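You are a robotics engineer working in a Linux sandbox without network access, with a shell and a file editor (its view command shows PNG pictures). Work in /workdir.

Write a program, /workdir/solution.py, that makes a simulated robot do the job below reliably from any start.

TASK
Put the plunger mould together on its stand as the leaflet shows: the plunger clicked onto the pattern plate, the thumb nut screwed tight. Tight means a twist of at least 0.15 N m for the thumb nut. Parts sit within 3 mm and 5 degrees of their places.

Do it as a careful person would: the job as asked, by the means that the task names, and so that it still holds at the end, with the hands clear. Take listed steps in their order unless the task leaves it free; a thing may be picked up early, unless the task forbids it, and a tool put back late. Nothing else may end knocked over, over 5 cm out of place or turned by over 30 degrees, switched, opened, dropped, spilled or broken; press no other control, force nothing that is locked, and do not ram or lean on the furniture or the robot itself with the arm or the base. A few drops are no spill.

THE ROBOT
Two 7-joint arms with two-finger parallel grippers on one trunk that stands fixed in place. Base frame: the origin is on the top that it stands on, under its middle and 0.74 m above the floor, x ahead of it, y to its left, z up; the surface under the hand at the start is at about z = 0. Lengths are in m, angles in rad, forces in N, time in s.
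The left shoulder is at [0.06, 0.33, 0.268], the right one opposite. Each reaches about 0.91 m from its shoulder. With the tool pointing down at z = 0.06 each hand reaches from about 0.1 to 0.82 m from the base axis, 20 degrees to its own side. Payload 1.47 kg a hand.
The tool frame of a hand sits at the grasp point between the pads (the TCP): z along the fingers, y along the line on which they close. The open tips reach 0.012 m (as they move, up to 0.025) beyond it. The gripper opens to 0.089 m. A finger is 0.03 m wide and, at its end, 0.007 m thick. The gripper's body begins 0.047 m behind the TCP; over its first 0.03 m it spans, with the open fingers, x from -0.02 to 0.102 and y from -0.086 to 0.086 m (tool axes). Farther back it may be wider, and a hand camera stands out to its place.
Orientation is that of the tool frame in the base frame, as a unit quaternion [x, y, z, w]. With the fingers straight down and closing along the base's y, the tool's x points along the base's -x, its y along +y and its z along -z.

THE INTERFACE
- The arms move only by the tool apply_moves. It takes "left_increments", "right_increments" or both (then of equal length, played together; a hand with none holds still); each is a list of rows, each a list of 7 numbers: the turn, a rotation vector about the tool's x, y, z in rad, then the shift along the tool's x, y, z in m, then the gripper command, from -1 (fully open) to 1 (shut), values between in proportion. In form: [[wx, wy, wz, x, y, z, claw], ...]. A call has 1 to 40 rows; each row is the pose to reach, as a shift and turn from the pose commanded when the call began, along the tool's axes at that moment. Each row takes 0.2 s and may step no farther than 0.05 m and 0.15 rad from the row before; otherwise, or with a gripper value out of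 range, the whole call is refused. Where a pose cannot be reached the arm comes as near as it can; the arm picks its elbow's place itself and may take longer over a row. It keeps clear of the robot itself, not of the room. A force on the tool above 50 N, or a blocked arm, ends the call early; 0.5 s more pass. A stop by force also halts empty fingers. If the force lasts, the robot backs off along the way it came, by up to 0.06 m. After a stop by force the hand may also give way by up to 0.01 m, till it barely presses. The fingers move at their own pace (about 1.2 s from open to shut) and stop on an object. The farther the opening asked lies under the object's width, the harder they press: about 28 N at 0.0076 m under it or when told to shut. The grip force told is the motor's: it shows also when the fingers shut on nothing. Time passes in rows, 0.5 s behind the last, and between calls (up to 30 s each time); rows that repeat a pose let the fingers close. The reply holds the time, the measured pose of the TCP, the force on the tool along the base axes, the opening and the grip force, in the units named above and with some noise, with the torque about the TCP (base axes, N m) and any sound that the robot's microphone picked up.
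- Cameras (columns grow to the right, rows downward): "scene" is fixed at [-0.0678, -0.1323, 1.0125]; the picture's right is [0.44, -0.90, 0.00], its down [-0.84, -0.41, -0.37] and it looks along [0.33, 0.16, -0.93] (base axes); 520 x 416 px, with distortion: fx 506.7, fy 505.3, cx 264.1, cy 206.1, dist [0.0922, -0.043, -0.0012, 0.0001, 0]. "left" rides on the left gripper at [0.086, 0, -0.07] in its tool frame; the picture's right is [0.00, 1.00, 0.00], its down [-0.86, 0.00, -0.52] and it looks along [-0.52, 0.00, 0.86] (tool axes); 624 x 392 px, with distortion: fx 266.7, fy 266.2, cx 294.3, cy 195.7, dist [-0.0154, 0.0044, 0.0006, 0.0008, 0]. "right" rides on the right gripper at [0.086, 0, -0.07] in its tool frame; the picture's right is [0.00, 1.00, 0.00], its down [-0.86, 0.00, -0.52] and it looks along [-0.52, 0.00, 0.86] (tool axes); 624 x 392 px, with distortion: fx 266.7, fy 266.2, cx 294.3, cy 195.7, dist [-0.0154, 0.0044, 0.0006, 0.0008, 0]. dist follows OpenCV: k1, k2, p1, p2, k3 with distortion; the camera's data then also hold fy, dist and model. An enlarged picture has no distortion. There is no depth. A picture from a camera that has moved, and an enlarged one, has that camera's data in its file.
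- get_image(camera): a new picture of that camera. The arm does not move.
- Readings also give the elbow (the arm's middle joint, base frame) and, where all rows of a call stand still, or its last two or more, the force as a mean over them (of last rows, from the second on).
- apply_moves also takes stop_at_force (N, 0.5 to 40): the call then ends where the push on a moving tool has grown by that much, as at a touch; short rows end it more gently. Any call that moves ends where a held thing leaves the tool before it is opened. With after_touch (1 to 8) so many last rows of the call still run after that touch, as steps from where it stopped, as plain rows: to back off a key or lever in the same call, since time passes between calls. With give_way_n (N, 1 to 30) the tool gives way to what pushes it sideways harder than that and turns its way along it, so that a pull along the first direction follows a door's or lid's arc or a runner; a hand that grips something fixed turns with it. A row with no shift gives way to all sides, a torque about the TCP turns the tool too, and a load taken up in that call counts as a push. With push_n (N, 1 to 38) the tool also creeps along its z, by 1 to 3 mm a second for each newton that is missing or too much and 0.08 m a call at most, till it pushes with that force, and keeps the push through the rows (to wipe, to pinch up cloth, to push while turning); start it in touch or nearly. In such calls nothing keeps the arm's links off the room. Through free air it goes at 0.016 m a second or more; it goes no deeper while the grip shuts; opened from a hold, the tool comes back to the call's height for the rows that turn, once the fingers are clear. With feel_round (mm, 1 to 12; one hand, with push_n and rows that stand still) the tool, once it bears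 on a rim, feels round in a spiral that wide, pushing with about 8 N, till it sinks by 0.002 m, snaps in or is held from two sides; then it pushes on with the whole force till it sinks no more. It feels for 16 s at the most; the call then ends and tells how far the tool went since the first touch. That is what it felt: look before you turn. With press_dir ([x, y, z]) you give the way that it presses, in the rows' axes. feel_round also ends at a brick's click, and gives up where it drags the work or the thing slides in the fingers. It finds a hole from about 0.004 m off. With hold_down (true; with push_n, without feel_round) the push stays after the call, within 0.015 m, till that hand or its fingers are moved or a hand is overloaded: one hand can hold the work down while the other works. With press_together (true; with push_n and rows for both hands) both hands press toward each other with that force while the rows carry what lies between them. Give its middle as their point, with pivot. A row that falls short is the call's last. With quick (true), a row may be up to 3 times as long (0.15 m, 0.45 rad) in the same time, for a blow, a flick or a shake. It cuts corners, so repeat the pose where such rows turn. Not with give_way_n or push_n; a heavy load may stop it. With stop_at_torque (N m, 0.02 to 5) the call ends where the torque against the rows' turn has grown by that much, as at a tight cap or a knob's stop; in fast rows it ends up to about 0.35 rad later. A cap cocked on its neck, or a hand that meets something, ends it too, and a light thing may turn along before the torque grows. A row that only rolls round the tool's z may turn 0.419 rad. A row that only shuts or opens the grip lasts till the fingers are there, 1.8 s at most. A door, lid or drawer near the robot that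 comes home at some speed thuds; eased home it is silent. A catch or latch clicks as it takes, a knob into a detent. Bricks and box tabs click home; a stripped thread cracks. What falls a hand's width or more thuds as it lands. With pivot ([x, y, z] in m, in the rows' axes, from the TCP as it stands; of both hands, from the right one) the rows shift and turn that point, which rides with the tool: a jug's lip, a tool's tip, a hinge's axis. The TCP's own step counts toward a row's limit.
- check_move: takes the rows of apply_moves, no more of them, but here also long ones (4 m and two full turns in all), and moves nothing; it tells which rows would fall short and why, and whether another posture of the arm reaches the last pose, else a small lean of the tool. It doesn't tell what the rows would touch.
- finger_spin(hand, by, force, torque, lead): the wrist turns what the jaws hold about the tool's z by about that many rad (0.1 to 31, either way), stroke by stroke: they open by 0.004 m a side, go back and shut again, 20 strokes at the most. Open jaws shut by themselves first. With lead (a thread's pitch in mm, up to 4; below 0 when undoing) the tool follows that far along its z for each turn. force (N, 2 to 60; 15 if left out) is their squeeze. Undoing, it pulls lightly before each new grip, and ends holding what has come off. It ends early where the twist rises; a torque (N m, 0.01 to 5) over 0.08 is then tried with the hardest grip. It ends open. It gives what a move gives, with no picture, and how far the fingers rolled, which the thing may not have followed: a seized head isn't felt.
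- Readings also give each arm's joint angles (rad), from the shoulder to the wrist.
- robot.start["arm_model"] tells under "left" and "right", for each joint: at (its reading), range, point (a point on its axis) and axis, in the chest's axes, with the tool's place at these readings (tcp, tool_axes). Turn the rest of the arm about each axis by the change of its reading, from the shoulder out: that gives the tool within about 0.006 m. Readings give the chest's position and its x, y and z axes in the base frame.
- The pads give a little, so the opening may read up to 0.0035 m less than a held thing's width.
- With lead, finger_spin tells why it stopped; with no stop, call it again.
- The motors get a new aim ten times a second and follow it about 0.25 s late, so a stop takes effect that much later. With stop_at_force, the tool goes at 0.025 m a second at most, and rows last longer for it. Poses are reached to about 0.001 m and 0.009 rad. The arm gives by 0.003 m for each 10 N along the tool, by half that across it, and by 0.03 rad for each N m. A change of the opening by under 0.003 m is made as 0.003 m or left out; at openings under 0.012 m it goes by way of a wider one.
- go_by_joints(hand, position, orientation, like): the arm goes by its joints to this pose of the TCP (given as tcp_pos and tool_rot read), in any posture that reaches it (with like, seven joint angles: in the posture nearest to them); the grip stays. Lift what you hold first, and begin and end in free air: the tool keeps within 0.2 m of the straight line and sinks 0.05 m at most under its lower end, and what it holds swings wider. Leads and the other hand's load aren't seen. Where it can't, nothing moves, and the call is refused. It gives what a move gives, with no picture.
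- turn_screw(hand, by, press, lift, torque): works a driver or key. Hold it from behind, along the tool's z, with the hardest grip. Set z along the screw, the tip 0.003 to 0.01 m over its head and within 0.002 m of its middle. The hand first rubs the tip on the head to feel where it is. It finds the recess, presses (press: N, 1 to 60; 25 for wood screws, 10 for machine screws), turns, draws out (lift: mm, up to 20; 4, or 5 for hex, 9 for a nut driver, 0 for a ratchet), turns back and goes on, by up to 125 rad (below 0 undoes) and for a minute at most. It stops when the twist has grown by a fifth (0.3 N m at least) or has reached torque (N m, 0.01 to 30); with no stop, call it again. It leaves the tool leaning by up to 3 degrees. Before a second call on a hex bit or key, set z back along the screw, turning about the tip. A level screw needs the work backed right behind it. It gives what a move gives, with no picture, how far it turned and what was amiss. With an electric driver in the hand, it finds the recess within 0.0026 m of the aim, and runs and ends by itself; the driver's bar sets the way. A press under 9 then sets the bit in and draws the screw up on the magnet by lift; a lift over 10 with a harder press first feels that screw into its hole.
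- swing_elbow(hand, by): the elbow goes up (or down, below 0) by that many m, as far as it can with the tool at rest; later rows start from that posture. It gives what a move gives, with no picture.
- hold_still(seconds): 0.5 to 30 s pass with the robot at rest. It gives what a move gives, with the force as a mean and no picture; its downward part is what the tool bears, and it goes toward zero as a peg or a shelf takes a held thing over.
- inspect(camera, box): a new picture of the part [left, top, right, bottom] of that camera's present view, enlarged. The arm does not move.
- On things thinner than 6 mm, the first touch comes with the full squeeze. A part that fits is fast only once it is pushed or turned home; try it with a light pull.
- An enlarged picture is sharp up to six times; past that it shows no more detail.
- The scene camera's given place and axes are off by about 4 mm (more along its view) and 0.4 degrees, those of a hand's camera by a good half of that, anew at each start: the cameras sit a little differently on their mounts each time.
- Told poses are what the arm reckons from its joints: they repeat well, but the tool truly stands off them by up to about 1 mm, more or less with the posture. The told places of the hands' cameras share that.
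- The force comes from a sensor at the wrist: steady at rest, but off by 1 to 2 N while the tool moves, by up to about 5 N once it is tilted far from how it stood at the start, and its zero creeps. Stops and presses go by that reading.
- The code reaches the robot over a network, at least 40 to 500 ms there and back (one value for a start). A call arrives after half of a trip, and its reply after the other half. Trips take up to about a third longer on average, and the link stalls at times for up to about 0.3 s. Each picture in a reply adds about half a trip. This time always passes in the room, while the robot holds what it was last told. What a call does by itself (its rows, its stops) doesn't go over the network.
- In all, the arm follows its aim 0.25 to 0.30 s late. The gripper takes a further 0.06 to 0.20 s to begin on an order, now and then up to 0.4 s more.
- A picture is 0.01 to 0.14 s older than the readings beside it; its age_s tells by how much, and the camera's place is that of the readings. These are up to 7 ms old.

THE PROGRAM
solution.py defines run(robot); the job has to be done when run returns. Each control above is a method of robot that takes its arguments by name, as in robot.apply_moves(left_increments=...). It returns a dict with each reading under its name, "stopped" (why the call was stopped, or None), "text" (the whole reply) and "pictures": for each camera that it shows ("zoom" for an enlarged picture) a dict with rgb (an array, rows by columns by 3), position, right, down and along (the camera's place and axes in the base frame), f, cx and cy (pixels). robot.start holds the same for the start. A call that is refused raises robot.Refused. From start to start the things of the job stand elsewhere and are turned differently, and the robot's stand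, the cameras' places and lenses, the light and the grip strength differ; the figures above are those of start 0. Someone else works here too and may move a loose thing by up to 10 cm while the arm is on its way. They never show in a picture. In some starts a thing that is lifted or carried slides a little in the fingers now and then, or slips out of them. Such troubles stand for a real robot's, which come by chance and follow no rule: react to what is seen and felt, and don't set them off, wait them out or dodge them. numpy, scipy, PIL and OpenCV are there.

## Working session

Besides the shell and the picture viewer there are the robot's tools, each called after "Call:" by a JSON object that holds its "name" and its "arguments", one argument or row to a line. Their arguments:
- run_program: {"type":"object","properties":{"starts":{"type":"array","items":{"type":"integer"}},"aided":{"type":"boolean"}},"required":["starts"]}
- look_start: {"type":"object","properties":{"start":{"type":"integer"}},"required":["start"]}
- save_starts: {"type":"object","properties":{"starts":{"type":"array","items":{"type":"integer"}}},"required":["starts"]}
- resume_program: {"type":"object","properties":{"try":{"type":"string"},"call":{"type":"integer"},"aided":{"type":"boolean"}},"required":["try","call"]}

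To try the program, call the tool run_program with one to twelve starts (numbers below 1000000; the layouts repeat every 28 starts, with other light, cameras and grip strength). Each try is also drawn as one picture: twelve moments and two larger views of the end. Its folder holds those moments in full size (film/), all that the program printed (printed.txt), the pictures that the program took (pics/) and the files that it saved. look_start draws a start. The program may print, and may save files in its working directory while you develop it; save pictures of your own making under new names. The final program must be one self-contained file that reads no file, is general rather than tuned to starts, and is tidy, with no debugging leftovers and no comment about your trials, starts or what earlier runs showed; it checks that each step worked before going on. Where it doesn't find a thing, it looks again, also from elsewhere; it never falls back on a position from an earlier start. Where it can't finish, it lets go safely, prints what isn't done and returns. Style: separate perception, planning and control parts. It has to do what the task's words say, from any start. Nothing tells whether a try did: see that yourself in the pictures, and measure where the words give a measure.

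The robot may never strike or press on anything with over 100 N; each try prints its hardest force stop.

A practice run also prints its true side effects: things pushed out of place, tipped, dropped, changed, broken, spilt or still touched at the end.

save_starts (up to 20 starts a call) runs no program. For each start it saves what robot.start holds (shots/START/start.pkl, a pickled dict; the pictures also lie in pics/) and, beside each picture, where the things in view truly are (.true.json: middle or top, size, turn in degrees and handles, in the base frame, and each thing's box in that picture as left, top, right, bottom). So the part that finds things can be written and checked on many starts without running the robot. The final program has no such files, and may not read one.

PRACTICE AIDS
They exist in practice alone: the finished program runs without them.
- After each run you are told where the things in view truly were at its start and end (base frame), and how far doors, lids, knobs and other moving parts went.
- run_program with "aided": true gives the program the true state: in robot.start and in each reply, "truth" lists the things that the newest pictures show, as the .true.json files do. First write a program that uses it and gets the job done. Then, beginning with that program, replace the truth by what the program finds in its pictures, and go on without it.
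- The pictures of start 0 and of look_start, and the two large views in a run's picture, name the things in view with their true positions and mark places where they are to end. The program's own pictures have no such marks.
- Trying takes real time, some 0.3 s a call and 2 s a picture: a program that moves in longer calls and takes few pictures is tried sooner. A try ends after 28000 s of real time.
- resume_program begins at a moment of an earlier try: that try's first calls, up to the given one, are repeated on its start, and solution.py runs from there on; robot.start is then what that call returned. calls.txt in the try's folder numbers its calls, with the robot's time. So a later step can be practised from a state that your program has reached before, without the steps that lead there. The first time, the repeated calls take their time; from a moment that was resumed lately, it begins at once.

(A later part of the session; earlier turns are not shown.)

```bash
cd /workdir; for s in 8 10 11; do echo == $s; grep -A400 "PLAN hold" runs/018_start$s/log.txt | grep -v "go_by\|apply 1[34]  \|apply 16 " | cut -c1-170 | sed 's/stopped in row/STOP/' | tail -42 | head -36; done 2>&1 | head -120
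```

```text
== 8
[513 800] r apply 1  p [424.8 197.6 185.7] F [0.4 0.8 0.2] T [ 0.  3. 19.] g 26.5
[514 801] twist 0.1 -0.9685414855566651 [ 0.  -0.  -0.1] [-0.2 -0.5  0.3]
[515 802] r apply 1  p [424.8 197.9 185.6] F [0.9 0.4 0.1] T [ 2.  6. 18.] g 26.5
[516 803] twist 0.1 -0.9971394159247906 [ 0.  -0.  -0.1] [-0.3  0.   0.2]
[517 804] r apply 1  p [424.8 197.4 185.7] F [0.4 0.7 0.3] T [ 2.  4. 19.] g 26.5
[518 805] twist 0.11 -1.024908122304369 [ 0.  -0.  -0.2] [-0.2 -0.6  0.4]
[519 806] r apply 1  p [424.9 197.8 185.6] F [0.9 0.7 0.4] T [ 2.  8. 18.] g 26.5
[520 807] twist 0.09000000000000001 -1.0633563732801892 [ 0.1 -0.  -0.1] [-0.4  0.   0.5]
[521 807] r apply 1  p [424.9 197.9 185.6] F [0.8 0.7 0.1] T [ 0.  7. 17.] g 26.5
[522 808] twist 0.1 -1.086669333422175 [ 0.  -0.  -0.1] [-0.3  0.2  0.3]
[523 809] r apply 1  p [424.8 197.8 185.6] F [1.4 1.2 0.2] T [ 6.  6. 18.] g 26.5
[524 810] twist 0.1 -1.1199393695755329 [ 0.  -0.  -0.2] [-0.6 -0.7  0.4]
[525 811] r apply 1  p [424.9 197.6 185.7] F [1.1 1.9 0.1] T [ 6.  6. 18.] g 26.5
[526 812] twist 0.1 -1.1487810189279113 [ 0.  -0.  -0.2] [-0.2 -0.8  0.5]
[527 813] r apply 1  p [425.  197.9 185.6] F [0.7 0.9 0.1] T [ 4.  8. 17.] g 26.5
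[528 814] twist 0.1 -1.1793117837481963 [ 0.1 -0.  -0.2] [-0.3 -0.3  0.4]
[529 815] r apply 1  p [424.9 197.9 185.6] F [0.9 0.7 0. ] T [ 1.  6. 19.] g 26.5
[530 816] twist 0.1 -1.2081595901644564 [ 0.  -0.  -0.2] [-0.4 -0.3  0.5]
[531 816] r apply 1  p [424.9 197.5 185.7] F [1.4 1.9 0. ] T [ 5.  8. 19.] g 26.5
[532 818] twist 0.1 -1.2370004243230888 [ 0.  -0.  -0.2] [-0.3 -0.9  0.2]
[533 818] r apply 1  p [424.9 197.8 185.6] F [1.2 1.1 0.1] T [-1.  7. 18.] g 26.5
[534 819] twist 0.11 -1.2742001314639877 [ 0.  -0.  -0.2] [-0.5 -0.5  0.3]
[535 820] r apply 1  p [424.8 197.9 185.6] F [1.9 1.  0.2] T [ 0.  8. 21.] g 26.5
[536 821] twist 0.11 -1.3014038734891262 [ 0.  -0.  -0.2] [-0.6 -0.3  0.3]
[537 822] r apply 1  p [424.8 197.6 185.7] F [1.5 1.7 0.1] T [ 3.  3. 22.] g 26.5
[538 823] twist 0.11 -1.3285976785200577 [ 0.  -0.  -0.2] [-0.8 -0.8  0.3]
[539 824] r apply 1  p [424.9 197.8 185.6] F [ 1.7  1.  -0.1] T [-2.  9. 20.] g 26.5
[540 825] twist 0.1 -1.3570127082591714 [ 0.  -0.  -0.2] [-0.9 -0.4  0.4]
[541 826] r apply 1  p [424.9 197.5 185.7] F [1.3 2.  0.3] T [ 4.  2. 20.] g 26.5
[542 826] twist 0.11 -1.385439389294928 [ 0.  -0.  -0.2] [-0.8 -0.8  0.4]
[543 827] r apply 1  p [424.7 197.6 185.6] F [1.3 0.7 0.1] T [ 4.  0. 31.] g 26.5
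[544 828] twist 0.27 -1.4138652306822002 [ 0.  -0.  -0.4] [-0.5 -0.6  0.3]
[545 830] r apply 1  p [424.9 197.7 185.6] F [0.1 0.1 0.3] T [-1.  3. -1.] g 42.4
[546 830] r apply 2  p [424.7 197.9 215.9] F [ 0.1 -0.2 -0.3] T [ 3.  3. -1.] g 42.4
[547 833] r apply 11  p [421.8 197.8 246.8] F [ 0.3 -0.2 -0.2] T [2. 5. 0.] g 42.4
[548 835] l apply 1  p [428.7 239.9 144.8] F [0.4 0.6 0.4] T [ 3.  0. -4.] g 39.9
== 10
[499 844] l apply 1  p [185.1 131.  186.2] F [1.3 2.7 0.1] T [ 2.  8. 22.] g 26.5
[500 846] twist 0.08 -0.6079778557715291 [0.1 0.1 0. ] [ 0.3 -0.7 -1. ]
[501 846] l apply 1  p [185.2 131.4 186.1] F [0.8 1.3 0. ] T [-3.  7. 18.] g 26.5
[502 848] twist 0.08 -0.6424891764203777 [0.1 0.1 0. ] [ 0.5 -0.2 -1.1]
[503 848] l apply 1  p [185.2 131.  186.2] F [0.8 3.1 0.8] T [ 1.  4. 20.] g 26.5
[504 850] twist 0.09 -0.6691523365359953 [ 0.1  0.1 -0. ] [ 0.3 -0.8 -0.8]
[505 850] l apply 1  p [185.2 131.  186.2] F [ 0.7  1.7 -0.5] T [ 8.  4. 19.] g 26.5
[506 852] twist 0.08 -0.704079458747799 [0.1 0.1 0. ] [ 0.2 -1.1 -0.6]
[507 852] l apply 1  p [185.4 131.4 186.1] F [ 0.5  1.5 -0.4] T [-1.  3. 20.] g 26.5
[508 854] twist 0.09 -0.7307735417167752 [0.1 0.1 0. ] [ 0.1 -1.1 -0.8]
[509 854] l apply 1  p [185.3 131.2 186.2] F [1.  2.8 0.6] T [ 9.  4. 23.] g 26.5
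[510 856] twist 0.09999999999999999 -0.7637739367964864 [0.1 0.1 0. ] [ 0.  -1.8 -0.7]
[511 856] l apply 1  p [185.2 131.3 186.1] F [1.2 3.  0.3] T [ 5.  7. 20.] g 26.5
[512 858] twist 0.09 -0.7904551668145505 [0.1 0.1 0.1] [-0.4 -1.4 -0.5]
[513 858] l apply 1  p [185.5 131.6 186.2] F [ 0.9  1.5 -0.2] T [-1.  5. 22.] g 26.5
[514 860] twist 0.09 -0.8195808309466558 [0.1 0.1 0. ] [ 0.2 -0.5 -0.7]
[515 860] l apply 1  p [185.4 131.4 186.2] F [1.  3.1 0.4] T [13. -1. 20.] g 26.5
[516 862] twist 0.09999999999999999 -0.8506254307865481 [0.  0.1 0.1] [ 0.  -1.3 -0.4]
[517 862] l apply 1  p [185.4 131.3 186.2] F [1.1 3.2 0.5] T [ 4.  5. 21.] g 26.5
[518 864] twist 0.09999999999999999 -0.8822432996219377 [0.1 0.1 0.1] [-0.1 -1.4 -0.6]
[519 864] l apply 1  p [185.5 131.4 186.2] F [1.1 2.7 0. ] T [ 7.  8. 22.] g 26.5
[520 866] twist 0.09 -0.9113461814660723 [0.2 0.1 0.1] [-0.1 -1.6 -1.1]
[521 866] l apply 1  p [185.6 131.4 186.2] F [0.6 3.4 0.4] T [ 6.  1. 24.] g 26.0
[522 868] twist 0.11 -0.943621048008903 [0.1 0.1 0. ] [ 0.1 -2.2 -1. ]
[523 868] l apply 1  p [185.6 131.6 186.2] F [ 0.9  2.2 -0.3] T [-1.  8. 22.] g 26.0
[524 870] twist 0.09 -0.9708032407316892 [ 0.1  0.1 -0. ] [ 0.1 -1.3 -1.2]
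[525 870] l apply 1  p [185.5 131.3 186.3] F [0.8 3.3 0.2] T [ 2.  1. 20.] g 26.0
[526 872] twist 0.09999999999999999 -0.9960800354341056 [0.2 0.1 0. ] [ 0.2 -2.2 -0.9]
[527 872] l apply 1  p [185.5 131.5 186.2] F [1.1 3.4 0.7] T [-6.  3. 31.] g 26.5
[528 874] twist 0.23 -1.0265198183593285 [ 0.1  0.1 -0.1] [-0.3 -1.9 -1. ]
[529 874] l apply 1  p [185.7 131.6 186.2] F [1.5 3.6 0.6] T [ 7.  0. 37.] g 26.5
[530 876] twist 0.27999999999999997 -1.0499094800920454 [ 0.1  0.1 -0.1] [-0.3 -2.2 -1. ]
[531 877] l apply 1  p [185.1 130.5 186.1] F [-0.2  0.3 -0.1] T [-3. -2.  1.] g 42.4
[532 878] l apply 2  p [185.1 130.8 216.3] F [ 0.  -0.1 -0.3] T [4. 1. 2.] g 42.4
[533 880] l apply 8  p [192.6 132.3 247.1] F [ 0.   0.  -0.3] T [1. 0. 2.] g 42.4
[534 881] r apply 1  p [216.  101.5 145. ] F [ 0.2  0.7 -0.9] T [6. 7. 4.] g 39.9
== 11
[448 959] twist 0.1 -1.4771978514933726 [0.  0.  0.1] [-0.4 -3.7  0.1]
[449 960] r apply 1  p [ 190.2 -152.7  185.8] F [-0.2  5.1 -0.7] T [19. -4. 23.] g 26.4
[450 962] twist 0.1 -1.5102734302783678 [0.  0.  0.2] [-0.4 -3.7 -0.2]
[451 963] r apply 1  p [ 190.1 -153.   185.9] F [-0.3  5.1 -0.3] T [ 7. -3. 18.] g 26.4
[452 965] twist 0.1 -1.5344387641554378 [ 0.1 -0.   0.2] [-0.7 -4.3 -0.1]
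[453 966] r apply 1  p [ 190.4 -152.7  185.7] F [ 0.3  4.6 -0.4] T [15. -8. 19.] g 26.4
[454 967] twist 0.11 -1.5675463035388655 [0.  0.  0.2] [-0.6 -4.3 -0.2]
[455 968] r apply 1  p [ 190.7 -152.9  185.8] F [-0.6  4.9 -0.4] T [18. -8. 18.] g 26.4
[456 970] twist 0.1 -1.5899138959153687 [0.1 0.1 0.2] [ 0.  -4.6 -0.9]
[457 971] r apply 1  p [ 190.6 -152.8  185.7] F [-0.4  4.9 -0.7] T [11. -2. 17.] g 26.4
[458 973] twist 0.1 -1.627488873523016 [0.1 0.1 0.2] [ 0.2 -4.4 -0.7]
[459 974] r apply 1  p [ 190.6 -152.8  185.5] F [-0.8  4.5 -0.5] T [17.  1. 18.] g 26.4
[460 976] twist 0.09 -1.6570160390301212 [0.  0.  0.2] [-0.2 -4.3 -0.6]
[461 977] r apply 1  p [ 190.5 -152.7  185.7] F [-0.7  4.4 -0.6] T [15. -8. 29.] g 26.4
[462 983] r apply 15  p [ 189.6 -154.1  185.5] F [ 0.1 -1.3 -0.2] T [ 1. -6.  3.] g 26.7
[464 985] twist -0.05 -0.02508343057401721 [-0.1  0.   0.1] [-1.4 -0.1 -0.3]
[465 986] r apply 1  p [ 189.6 -153.7  185.4] F [ 0.2  0.6 -0.3] T [ 4. -3. 17.] g 26.4
[466 988] twist 0.06 -0.05039111138507957 [-0.  0.  0.] [-1.  -0.2 -0.3]
[467 989] r apply 1  p [ 189.5 -153.5  185.4] F [-0.1  0.1 -0.1] T [ 4.  0. 18.] g 26.4
[468 991] twist 0.06 -0.08011439845925396 [-0.1 -0.   0. ] [-0.8  0.4  0.1]
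[469 992] r apply 1  p [ 189.5 -153.4  185.4] F [-0.3 -0.1 -0.3] T [ 5. -3. 22.] g 26.4
[470 993] twist 0.07 -0.11363635347861094 [-0. -0.  0.] [-0.7  0.6 -0.1]
[471 994] r apply 1  p [ 189.5 -153.4  185.4] F [-0.4 -0.1 -0.5] T [ 5. -4. 19.] g 26.4
[472 996] twist 0.06 -0.1383598740632443 [-0.  -0.   0.1] [-0.4  0.7 -0.3]
[473 997] r apply 1  p [ 189.4 -153.3  185.4] F [-0.6  0.1 -0.3] T [ 0. -5. 20.] g 26.4
[474 999] twist 0.06 -0.17186436514835027 [-0.1 -0.   0.1] [-0.6  0.7 -0.3]
[475 1000] r apply 1  p [ 189.7 -153.6  185.4] F [-1.5  1.3 -0.2] T [ 7.  2. 29.] g 26.4
[476 1001] twist 0.19 -0.19659603117987287 [-0.  0. -0.] [ 0.8 -1.5 -0.4]
[477 1003] r apply 1  p [ 189.3 -153.4  185.4] F [-2.3  1.5 -0.2] T [ 9.  1. 30.] g 26.4
[478 1004] twist 0.2 -0.22522013639410474 [-0.   0.  -0.1] [ 0.7 -1.1 -0.5]
[479 1005] r apply 1  p [ 189.4 -153.5  185.4] F [-2.2  1.9 -0.5] T [ 7.  3. 38.] g 26.4
[480 1007] twist 0.26 -0.25386141692995884 [ 0.   0.  -0.1] [ 1.3 -1.5 -0.4]
[481 1008] r apply 1  p [ 189.5 -153.6  185.4] F [-0.5 -0.3 -0.4] T [ 2. -6.  1.] g 42.3
[482 1010] r apply 2  p [ 189.1 -154.   215.6] F [-0.3 -0.6 -0.7] T [ 6. -3.  1.] g 42.3
[483 1011] r apply 2  p [ 197.4 -148.6  246.8] F [-0.5 -0.4 -0.4] T [ 5. -7.  1.] g 42.3
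[484 1013] l apply 1  p [ 231.4 -142.4  144.8] F [-0.7  0.3 -0.3] T [0. 1. 3.] g 40.0
```

```bash
cd /workdir && ls && wc -l src/*.py && cat src/00_head.py src/10_things.py
```

```text
build.py
col.py
dev.py
exp.py
hooks.py
lib0.py
meas.py
mont.py
ov.py
pics
rec.py
runs
shape.py
shots
sol.py
solution.py
src
start0
sv
t_dbg.py
t_f2.py
t_fing.py
t_fit.py
t_kin.py
t_ov.py
t_ov2.py
t_plan.py
t_sv.py
top.py
v
worlds.pkl
   90 src/00_head.py
  134 src/10_things.py
  316 src/20_see.py
  145 src/25_fit.py
   63 src/27_measure.py
  138 src/30_kin.py
  128 src/35_plan.py
  354 src/40_sites.py
  170 src/50_arm.py
  377 src/60_job.py
 1915 total
"""Put the plunger mould together on its stand with a two-armed robot.

The file has five parts: geometry, what is known of the things, perception
(pictures to poses), planning (poses to postures and paths) and control (the
robot's calls). The job at the end ties them together.
"""
import itertools
from dataclasses import dataclass, field, replace

import cv2
import numpy as np
from scipy.sparse.csgraph import dijkstra
from scipy.spatial.transform import Rotation

HANDS = ("left", "right")
X, Y, Z = np.eye(3)


class Trouble(Exception):
    """A step did not work out; it may be tried again."""


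# =============================================================================
# Geometry: poses are 4 x 4 matrices, alone or in stacks
# =============================================================================

def norm(v):
    return np.linalg.norm(v, axis=-1)


def unit(v):
    return v / np.maximum(norm(v), 1e-12)[..., None]


def wrap(angle, period=2 * np.pi):
    return (angle + period / 2) % period - period / 2


def heading(angle):
    return np.array([np.cos(angle), np.sin(angle), 0.0])


def pose(rotation=np.eye(3), position=(0, 0, 0)):
    matrix = np.eye(4)
    matrix[:3, :3], matrix[:3, 3] = rotation, position
    return matrix


def shift(vector):
    return pose(position=vector)


def turn(vector):
    return pose(Rotation.from_rotvec(vector).as_matrix())


def turned_about(frame, vector, point):
    """The pose after a turn about an axis through a point, both in the base frame."""
    return shift(point) @ turn(vector) @ shift(-np.asarray(point)) @ frame


def inverse(frame):
    return np.linalg.inv(frame)


def carry(frame, points):
    """Points given in a frame, expressed in the frame's parent."""
    return np.asarray(points) @ np.swapaxes(frame[..., :3, :3], -1, -2) + frame[..., None, :3, 3]


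def place_of(frame):
    return frame[..., :3, 3]


def axis_of(frame):
    return frame[..., :3, 2]


def rotation_vector(frame):
    return Rotation.from_matrix(frame[..., :3, :3]).as_rotvec()


def angle_between(a, b):
    return np.arccos(np.clip(np.sum(unit(a) * unit(b), -1), -1, 1))


def segment_distance(points, a, b):
    along = np.clip((points - a) @ (b - a) / max((b - a) @ (b - a), 1e-12), 0, 1)
    return norm(points - a - along[..., None] * (b - a))


# =============================================================================
# The things: each has its origin in the middle of its underside, z along its axis
# =============================================================================

UPRIGHT, LYING, UPSIDE_DOWN = 0.0, np.pi / 2, np.pi
SQUARE = ((1, 1), (-1, 1), (-1, -1), (1, -1))
LOBE_DEPTH = 0.001


@dataclass(frozen=True, eq=False)
class Kind:
    """A body of revolution, or a bar or block if it has sides."""
    name: str
    colour: str
    outline_mm: tuple               # (radius, height) from the bottom up
    tilts: tuple = (UPRIGHT,)       # the leans of its axis in which it can rest
    sides: tuple = ()               # half length and half width
    hole_mm: float = 0              # half the width of the hole in its top
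    blunt_mm: tuple = ()            # corners of the outline that show no edge, nor does the wall above them
    lobes: int = 0                  # round its widest part
    coloured: tuple = (0, 1)        # the heights between which it has its colour

    @property
    def outline(self):
        return np.array(self.outline_mm) / 1000

    @property
    def height(self):
        return self.outline[-1, 1]

    @property
    def radius(self):
        return self.outline[:, 0].max()

    def ring(self, radius, height):
        """The corners of its cross-section at a corner of the outline."""
        if self.sides:
            return np.array([(x * self.sides[0], y * self.sides[1], height) for x, y in SQUARE])
        points = circle(radius, height, int(np.clip(radius * 6000, 24, 96)))
        if self.lobes and radius == self.radius:
            points[:, :2] *= 1 - LOBE_DEPTH / radius * np.sin(self.lobes / 2 * np.arctan2(points[:, 1:2], points[:, :1])) ** 2
        return points

    def holes(self):
        half = self.hole_mm / 1000
        square = np.array([(x * half, y * half, self.height) for x, y in SQUARE])
        return [square if self.sides else circle(half, self.height, 32)] if half else []

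    def pieces(self, heights=(0, 1)):
        """Clouds of points whose convex hulls make up the body."""
        if self.sides:
            return [np.r_[self.ring(0, 0), self.ring(0, self.height)]]
        return [np.r_[circle(*low, 20), circle(*high, 20)] for low, high in itertools.pairwise(self.outline)
                if heights[0] <= low[1] < high[1] <= heights[1]]

    def resting(self, xy, yaw=0.0, tilt=UPRIGHT):
        """Its pose on the table, with its middle over xy."""
        frame = turn(Z * yaw) @ turn(Y * tilt)
        lowest = np.min(self.outline[:, 1] * np.cos(tilt) - self.outline[:, 0] * np.sin(tilt))
        middle = axis_of(frame) * self.height / 2
        return shift([xy[0] - middle[0], xy[1] - middle[1], -lowest]) @ frame

    def contains(self, points, skin=0.0):
        """Which points, given in its own frame, lie deeper inside than skin."""
        height = points[..., 2]
        within = (height > skin) & (height < self.height - skin)
        if self.sides:
            return within & np.all(np.abs(points[..., :2]) < np.subtract(self.sides, skin), -1)
        radii, heights = self.outline[:, 0], self.outline[:, 1] + 1e-9 * np.arange(len(self.outline))
        wall = np.minimum(np.interp(height - skin, heights, radii), np.interp(height + skin, heights, radii))
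        return within & (norm(points[..., :2]) < wall - skin - LOBE_DEPTH * bool(self.lobes))


def circle(radius, height, count):
    angles = np.arange(count) * 2 * np.pi / count
    return np.c_[radius * np.cos(angles), radius * np.sin(angles), np.full(count, height)]


STAND = Kind("stand", "dark or wood", ((45, 0), (45, 14), (22.5, 14), (22.5, 48), (16.5, 48), (14.5, 52)))
PLATE = Kind("pattern plate", "pink", ((23.5, 0), (23.5, 12), (6, 12), (6, 18.4), (5, 19.4)))
PLUNGER = Kind("plunger", "green", ((23.5, 0), (23.5, 12), (5, 12), (5, 84), (3.4, 84), (3.4, 98), (3, 98), (3, 110)),
               tilts=(np.radians(101.8), UPRIGHT), blunt_mm=((3.4, 84), (3.4, 98)), coloured=(0, 0.085))
BARREL = Kind("barrel", "grey", ((27.5, 0), (27.5, 64), (11, 64), (11, 74)), (UPRIGHT, LYING), hole_mm=5.6)
SPRING = Kind("spring", "grey", ((7.8, 0), (7.8, 45)), (UPRIGHT, LYING))
COLLAR = Kind("collar", "yellow", ((12, 0), (12, 10)), hole_mm=6.55)
HANDLE = Kind("handle", "green", ((41.5, 0), (41.5, 14)), sides=(0.04, 0.011), hole_mm=4.05)
NUT = Kind("thumb nut", "pink", ((7, 0), (7, 4.6), (13.5, 4.6), (13.5, 17), (11.25, 19)), lobes=8)
SHANK = Kind("square shank", "grey", ((5, 0), (5, 14)), sides=(0.0035, 0.0035))
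BLOCK = Kind("peg block", "wood", ((42.5, 0), (42.5, 12)), sides=(0.03, 0.03))
TUB = Kind("tub", "yellow", ((55, 0), (55, 112), (56, 112), (56, 128)), coloured=(0.11, 1))
PARTS = (PLATE, PLUNGER, BARREL, SPRING, COLLAR, HANDLE, NUT)
# The height of each part's underside over the table in the finished mould.
SEAT = {STAND: 0.0, PLATE: 0.048, PLUNGER: 0.060, BARREL: 0.014, SPRING: 0.088, COLLAR: 0.133, HANDLE: 0.144, NUT: 0.158}
# The leaflet's easel, seen from its side: (back from its front edge, height); and its width.
EASEL, EASEL_WIDTH = np.array([(0, 0), (0.134, 0.265), (0.14, 0.265), (0.193, 0)]), 0.42


@dataclass(frozen=True, eq=False)
class Thing:
    """A kind of thing at a pose."""
    kind: Kind
    frame: np.ndarray

    @property
    def middle(self):
        return place_of(self.frame) + axis_of(self.frame) * self.kind.height / 2

    @property
    def tilt(self):
        return angle_between(axis_of(self.frame), Z)

    @property
    def top(self):
        return place_of(self.frame) + axis_of(self.frame) * self.kind.height

    @property
    def rest(self):
        """The tilt of the way of resting that it is nearest to."""
        return min(self.kind.tilts, key=lambda tilt: abs(tilt - self.tilt))

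    @property
    def yaw(self):
        return np.arctan2(-self.frame[0, 1], self.frame[1, 1])

    def pieces(self, heights=(0, 1)):
        return [carry(self.frame, piece) for piece in self.kind.pieces(heights)]

    def moved(self, by):
        return Thing(self.kind, by @ self.frame)

    def contains(self, points, skin=0.0):
        return self.kind.contains((points - place_of(self.frame)) @ self.frame[:3, :3], skin)
```

```bash
cd /workdir && cat src/20_see.py
```

```text
# =============================================================================
# Perception: finding the table, the leaflet and the things
# =============================================================================

# Colours as (log red/green, log blue/green), counted from the table's, and how far they stray.
CHROMA = {"pink": (.70, .64, .30), "yellow": (.10, -.70, .18), "green": (-.81, -.15, .25),
          "wood": (.125, -.15, .09), "neutral": (-.11, .21, .10)}
CELL = 0.005
# A hand's camera in its tool frame, as drawn: x to the picture's right, y down the picture, z along the view.
CAMERA = pose(np.transpose([Y, unit(np.array([-.85587, 0, -.51719])), unit(np.array([-.51719, 0, .85587]))]), (0.0857, 0, -0.07))


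class Picture:
    """A picture with its lens, taken by a camera at a pose."""

    def __init__(self, data, camera):
        self.rgb = data["rgb"]
        self.height, self.width = self.rgb.shape[:2]
        self.position, self.axes = place_of(camera), camera[:3, :3].T
        self.focal = np.array([data["f"], data.get("fy", data["f"])])
        self.centre = np.array([data["cx"], data["cy"]])
        self.distortion = np.array(data.get("dist", np.zeros(5)), float)

    def depth(self, points):
        return (points - self.position) @ self.axes[2]

    def project(self, points):
        """Pixels (column, row) of points; those beside or behind the camera come out far off."""
        local = (points - self.position) @ self.axes.T
        xy = np.clip(local[..., :2] / np.maximum(local[..., 2:], 1e-3), -8, 8)
        k1, k2, p1, p2, k3 = self.distortion
        x, y = np.moveaxis(np.clip(xy, -1.5, 1.5), -1, 0)
        r2 = x * x + y * y
        bend = r2 * (k1 + r2 * (k2 + r2 * k3))
        extra = np.stack([x * bend + 2 * p1 * x * y + p2 * (r2 + 2 * x * x),
                          y * bend + 2 * p2 * x * y + p1 * (r2 + 2 * y * y)], -1)
        return (xy + extra) * self.focal + self.centre

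    def inside(self, pixels, border=0):
        return np.all((pixels >= border) & (pixels <= np.array([self.width, self.height]) - 1 - border), -1)

    def ray(self, pixel):
        xy = cv2.undistortPoints(np.reshape((pixel - self.centre) / self.focal, (1, 1, 2)), np.eye(3), self.distortion)
        return np.append(xy, 1) @ self.axes

    def at_height(self, pixel, height):
        ray = self.ray(pixel)
        return self.position + ray * (height - self.position[2]) / min(ray[2], -1e-3)

    def log_colour(self, blur):
        return np.log(cv2.GaussianBlur(self.rgb.astype(np.float32), (0, 0), blur) + 3)


def sample(image, pixels, outside=0.0):
    """The image's values at the pixels (rows, columns, 2)."""
    return cv2.remap(image, pixels.astype(np.float32), None, cv2.INTER_LINEAR, borderValue=(outside,) * 4)


def paint(mask, clouds, origin=0):
    """Fill the convex hull of each cloud of pixels."""
    for cloud in clouds:
        corners = np.round(np.clip(cloud - origin, -5000, 5000) * 16).astype(np.int32)
        cv2.fillConvexPoly(mask, cv2.convexHull(corners), 1, shift=4)
    return mask


def ball_clouds(picture, centres, radii):
    """The outlines of balls in a picture."""
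    sight = unit(centres - picture.position)
    ahead = (sight @ picture.axes[2] > 0.3) & (picture.depth(centres) > 1.2 * radii)
    across = unit(np.cross(sight, picture.axes[1]))
    rim = circle(1, 0, 12)[:, :2] @ np.stack([across, np.cross(sight, across)], 1)
    return picture.project((centres[:, None] + radii[:, None, None] * rim)[ahead])


def table_colour(picture):
    """The commonest (chroma, chroma, log brightness) of a picture on the table ahead of the robot."""
    x, y = np.meshgrid(np.arange(0.1, 0.45, CELL), np.arange(-0.3, 0.4, CELL))
    colour = sample(picture.log_colour(1.5), picture.project(np.stack([x, y, 0 * x], -1)), np.nan).reshape(-1, 3)
    colour = colour[np.isfinite(colour).all(1) & (colour[:, 1] > 3.6)]
    return np.c_[colour[:, 0] - colour[:, 1], colour[:, 2] - colour[:, 1], colour[:, 1]]


def white_balance(pictures):
    """The table's colour as one camera sees it: the yellower of the two commonest hues, the other being grey."""
    colours = np.concatenate([table_colour(picture) for picture in pictures])
    guesses = colours[::max(1, len(colours) // 300)]
    near = norm(colours[None, ::5, :2] - guesses[:, None, :2]) < 0.05
    greyer = norm(colours[None, ::5, :2] - guesses[:, None, :2] - CHROMA["neutral"][:2]) < 0.05
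    best = guesses[np.argmax(near.sum(1) + np.minimum(greyer.sum(1), 20 * near.sum(1)))]
    return np.median(colours[norm(colours[:, :2] - best[:2]) < 0.06], 0)


class View:
    """A hand camera's whole picture, sorted into colours, with the robot left out."""

    def __init__(self, picture, balance, robot_balls):
        self.picture = picture
        colour = picture.log_colour(0.7)
        chroma = colour[..., ::2] - colour[..., 1:2] - balance[:2]
        light = colour[..., 1] - balance[2]
        masks = {}
        for name, (a, b, stray) in CHROMA.items():
            share = chroma @ np.array([a, b]) / (a * a + b * b)
            masks[name] = (share > (0.38 if name == "neutral" else 0.5)) & (share < 2.3) & (norm(chroma - share[..., None] * (a, b)) < stray)
        masks["table"] = (norm(chroma) < 0.09) & (light > -1.0)
        masks["floor"] = (chroma @ unit(np.array(CHROMA["neutral"][:2])) > 0.42) & (chroma[..., 0] < -0.2) & (light > -1.0)
        dark = (light < -0.55) & (chroma[..., 1] > 0.08) & ~masks["pink"] & ~masks["green"]
        masks["dark or wood"] = dark | masks["wood"]
        masks["grey"] = masks["neutral"] & (light > -0.8)
        self.hidden = paint(np.zeros(light.shape, np.uint8), ball_clouds(picture, *robot_balls)) > 0
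        self.hidden[-picture.height // 10:] = True
        self.masks = {name: mask & ~self.hidden for name, mask in masks.items()}

    def shows(self, name, points):
        """Whether the picture has a colour where the points (rows, columns, 3) would be."""
        return sample(self.masks[name].view(np.uint8), self.picture.project(points)) > 0

    def covered_by(self, clouds, border):
        """The pixels that convex bodies cover, and a border round them."""
        pixels = [self.picture.project(cloud) for cloud in clouds if self.picture.depth(cloud).max() > 0.02]
        mask = paint(np.zeros(self.hidden.shape, np.uint8), pixels)
        return cv2.dilate(mask, np.ones((2 * border + 1,) * 2, np.uint8)) > 0


@dataclass(frozen=True)
class Table:
    """The table's edges (outward normal, distance, whether a wall stands there) and the leaflet's easel."""
    edges: tuple
    easel: np.ndarray

    def beyond(self, points):
        """How far points lie beyond the nearest edge; below zero on the table."""
        return np.max([points @ normal - distance for normal, distance, _ in self.edges], 0)

    def easel_corners(self):
        return carry(self.easel, [(back, side * EASEL_WIDTH / 2, height) for back, height in EASEL for side in (-1, 1)])

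    def easel_distance(self, points):
        local = (points - place_of(self.easel)) @ self.easel[:3, :3]
        normals = unit(np.diff(EASEL, axis=0)[:, ::-1] * (-1, 1))
        outside = np.max(local[..., ::2] @ normals.T - np.sum(EASEL[:-1] * normals, 1), -1)
        beside = np.abs(local[..., 1]) - EASEL_WIDTH / 2
        return np.where((outside > 0) & (beside > 0), np.hypot(outside, beside), np.maximum(outside, beside))


def find_table(views):
    """The table's rectangle, which of its edges have a wall, and the easel on it."""
    x, y = np.meshgrid(np.arange(-0.8, 1.3, CELL), np.arange(-1.2, 1.2, CELL))
    ground = np.stack([x, y, 0 * x], -1)
    top = np.any([view.shows("table", ground) for view in views], 0)
    solid = cv2.morphologyEx(top.view(np.uint8), cv2.MORPH_OPEN, np.ones((7, 7), np.uint8))
    count, labels, stats, _ = cv2.connectedComponentsWithStats(solid)
    if count < 2:
        raise Trouble("the table is not in view")
    cells = ground[labels == 1 + np.argmax(stats[1:, cv2.CC_STAT_AREA])]
    angle = np.radians(cv2.minAreaRect(cells[:, :2].astype(np.float32))[2])
    edges = []
    for quarter in range(4):
        normal, along = heading(angle + quarter * np.pi / 2), heading(angle + (quarter + 1) * np.pi / 2)
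        distance = np.quantile(cells @ normal, 0.998)
        strip = (np.linspace((cells @ along).min(), (cells @ along).max(), 80)[:, None, None] * along
                 + (distance + np.linspace(0.03, 0.15, 8))[:, None] * normal)
        open_room = sum(view.shows(name, strip).sum() for view in views for name in ("floor", "green"))
        wall = sum(view.shows("grey", strip).sum() for view in views)
        edges.append((normal, distance, open_room < 0.2 * wall + 20))
    off_table = Table(tuple(edges), None).beyond(ground) > 0
    return Table(tuple(edges), find_easel(views, ground[::2, ::2], top[::2, ::2], off_table[::2, ::2]))


def find_easel(views, ground, top, off_table):
    """The easel's pose: in the middle of its front edge, with x toward its back."""
    half = EASEL_WIDTH / 2
    offsets = ground[:51, :51] - ground[25, 25]
    guesses = []
    for yaw in np.radians(np.arange(0, 360, 5)):
        back, side = offsets @ heading(yaw), np.abs(offsets @ heading(yaw + np.pi / 2))
        under, before = [(side < half) & (back > low) & (back < high) for low, high in ((0, 0.1), (-0.03, 0))]
        score = (cv2.filter2D((~top & ~off_table).astype(np.float32), -1, under / under.sum())
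                 + cv2.filter2D(top.astype(np.float32), -1, before / before.sum()))
        guesses.append((score.max(), *ground[np.unravel_index(score.argmax(), score.shape)][:2], yaw))

    face = lambda side, share: (share * EASEL[1, 0], side, share * EASEL[1, 1])
    rim = [(side * half, share, side, 0) for side in (-1, 1) for share in np.linspace(0.03, 0.6, 12)]
    rim += [(side, 0, 0, -1) for side in np.linspace(-half, half, 16)]
    inner = np.array([face(s - step * ds, share - 3.4 * step * dh) for s, share, ds, dh in rim for step in (.003, .009, .02, .04)])
    outer = np.array([np.add(face(s, share), (step * dh, step * ds, 0)) for s, share, ds, dh in rim for step in (.003, .009, .02, .04)])

    def fit(guess):
        frame = shift([*guess[:2], 0]) @ turn(Z * guess[2])
        seen = sum(view.shows("table", carry(frame, np.stack([outer, inner]))).sum(1) for view in views)
        return seen[0] - 2.0 * seen[1], frame

    best = max((np.array(guess[1:]) for guess in sorted(guesses)[-6:]), key=lambda guess: fit(guess)[0])
    for step in (0.03, 0.02, 0.02, 0.01, 0.01, 0.005, 0.005, 0.002):
        near = [best + step * (a * heading(best[2]) / 2 + b * heading(best[2] + np.pi / 2) + 3 * c * Z)
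                for a, b, c in itertools.product((0, -1, 1), repeat=3)]
        best = max(near, key=lambda guess: fit(guess)[0])
    return fit(best)[1]


class Search:
    """Looks for things in views by laying their outlines over the patches of their colour."""

    def __init__(self, views, table):
        self.views, self.table = views, table
        self.blind, self.off_table = [], []
        for view in views:
            self.blind.append(view.hidden | view.covered_by([table.easel_corners()], 4))
            columns, rows = np.meshgrid(np.arange(view.picture.width), np.arange(view.picture.height))
            rays = np.dstack([(np.dstack([columns, rows]) - view.picture.centre) / view.picture.focal, 1 + 0 * rows]) @ view.picture.axes
            ground = view.picture.position - rays * view.picture.position[2] / np.minimum(rays[..., 2:], -1e-3)
            self.off_table.append(table.beyond(ground) > -0.012)

    def explain(self, things):
        """Leave out of further searches what these things cover."""
        for blind, view in zip(self.blind, self.views):
            blind |= view.covered_by([piece for thing in things for piece in thing.pieces()], 1)

    def evidence(self, index, colours):
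        """+1 where a view has one of the colours, -1 where it has none, 0 where it cannot tell."""
        mask = np.any([self.views[index].masks[colour] for colour in colours], 0).view(np.uint8)
        mask = cv2.morphologyEx(mask, cv2.MORPH_CLOSE, np.ones((3, 3), np.uint8))
        blind = self.blind[index] | (self.off_table[index] & bool(set(colours) - {"yellow", "pink"}))
        return np.where(blind, 0, 2.0 * mask - 1).astype(np.float32)

    @staticmethod
    def match(picture, evidence, things, reach):
        """Slide the things' outline by up to reach (m). Gives (agreement, share in view, pixels, the things there)."""
        pieces = [piece for thing in things for piece in thing.pieces(thing.kind.coloured)]
        middle = pieces[0].mean(0)
        spot = picture.project(middle)
        if min(picture.depth(piece).min() for piece in pieces) < 0.04 or not picture.inside(spot):
            return 0.0, 0.0, 0, things
        clouds = [picture.project(piece) for piece in pieces]
        low, high = np.concatenate(clouds).min(0), np.concatenate(clouds).max(0)
        scale = max(1.0, (high - low).max() / 70)
        rim = max(2, round(0.1 * (high - low).min() / scale))
        slide = int(np.ceil(reach * picture.focal[0] / picture.depth(middle) / scale))
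        origin = low / scale - rim - 1
        size = np.ceil((high - low) / scale).astype(int) + 2 * rim + 3
        inner = paint(np.zeros(size[::-1] * 3, np.uint8), [(cloud / scale - origin) * 3 + 1 for cloud in clouds])
        inner = cv2.resize(inner.astype(np.float32), size, interpolation=cv2.INTER_AREA)
        outer = cv2.dilate(inner, np.ones((2 * rim + 1,) * 2)) - inner
        window = cv2.warpAffine(evidence, np.c_[scale * np.eye(2), (origin - slide) * scale], size + 2 * slide,
                                flags=cv2.INTER_LINEAR | cv2.WARP_INVERSE_MAP)
        weights = inner / inner.sum() - outer / outer.sum()
        _, best, _, (column, row) = cv2.minMaxLoc(cv2.matchTemplate(window, weights, cv2.TM_CCORR))
        seen = np.abs(window[row:row + size[1], column:column + size[0]]) > 0.01
        moved = picture.at_height(spot + (np.array([column, row]) - slide) * scale, middle[2]) - middle
        return (best / max(np.sum(np.abs(weights) * seen), 0.5), np.sum(inner * seen) / inner.sum(),
                inner.sum() * scale ** 2, [thing.moved(shift(moved)) for thing in things])

    def proposals(self, picture, evidence, kind, riders):
        """For each patch of the right colour and size, the best fit in each way of resting."""
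        _, _, stats, centres = cv2.connectedComponentsWithStats((evidence > 0).view(np.uint8))
        for area, centre in zip(stats[1:, cv2.CC_STAT_AREA], centres[1:]):
            for tilt in kind.tilts:
                def lay(xy, yaw):
                    frame = kind.resting(xy, yaw, tilt)
                    return [Thing(kind, frame)] + [rider.moved(frame) for rider in riders]

                def fit(yaw, xy):
                    middle = np.mean([piece.mean(0) for piece in lay((0, 0), yaw)[0].pieces(kind.coloured)], 0)
                    xy = (picture.at_height(centre, middle[2]) - middle)[:2] if xy is None else xy
                    return (*self.match(picture, evidence, lay(xy, yaw), 0.3 * size), yaw)

                size = max(2 * kind.radius, kind.height, *(rider.middle[2] for rider in riders))
                spot = picture.at_height(centre, kind.height / 2)
                pixels = 2 * kind.radius * kind.height * (picture.focal[0] / norm(spot - picture.position)) ** 2
                if area < max(12, 0.1 * pixels) or self.table.beyond(spot) > 0.03:
                    continue
                turns = tilt not in (UPRIGHT, UPSIDE_DOWN) or kind.sides
                merit = lambda found: found[0] * np.sqrt(found[1])
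                best = max((fit(yaw, None) for yaw in np.radians(np.arange(0, 360, 20) if turns else [0])), key=merit)
                if best[0] > 0.25:
                    for step in (0.17, 0.08, 0.04) if turns else (0,):
                        best = max((fit(best[4] + change, best[3][0].middle) for change in {0, -step, step}), key=merit)
                    if best[0] > 0.45 and best[1] > 0.3:
                        yield best[3]

    def find(self, kind, riders=(), expected=None):
        """The thing of this kind that the views bear out best, or None. Riders sit on it, given in its frame."""
        colours = {kind.colour} | {rider.kind.colour for rider in riders}
        views = [(view.picture, self.evidence(index, colours)) for index, view in enumerate(self.views)]
        best_support, best = 0.0, None
        tried = []
        for things in (found for view in views for found in self.proposals(*view, kind, riders)):
            if any(np.allclose(things[0].frame[:3, 2:], other[:3, 2:], atol=0.003) for other in tried):
                continue
            tried.append(things[0].frame)
            fits = [self.match(*view, things, 0.008) for view in views]
            weights = [share ** 2 * min(1.0, np.sqrt(pixels) / 20) for _, share, pixels, _ in fits]
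            support = sum(weight * (fit[0] - 0.55) for weight, fit in zip(weights, fits))
            if expected is not None and norm(things[0].middle - expected.middle) < 0.015 and abs(things[0].tilt - expected.tilt) < 0.3:
                support += 0.08
            if support > max(best_support, 0.04) and self.table.beyond(things[0].middle) < 0:
                trust = [fit[1] ** 2 * fit[2] * max(fit[0] - 0.45, 0) ** 2 for fit in fits]
                middle = np.average([fit[3][0].middle for fit in fits], 0, trust)
                best_support, best = support, things[0].moved(shift(middle - things[0].middle))
        return best



def find_things(views, table, known, riders):
    """The things that the views show, by their kind. The riders sit on the stand, and are given in its frame."""
    search, found = Search(views, table), {}
    for kind in (TUB, STAND, BLOCK, PLATE, NUT, COLLAR, PLUNGER, HANDLE, BARREL, SPRING):
        if not any(rider.kind is kind for rider in riders):
            thing = search.find(kind, riders if kind is STAND else (), known.get(kind))
            thing = thing or (None if kind in PARTS else known.get(kind))
            if thing:
                found[kind] = thing
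                search.explain([thing] + [rider.moved(thing.frame) for rider in riders if kind is STAND])
    return found
```

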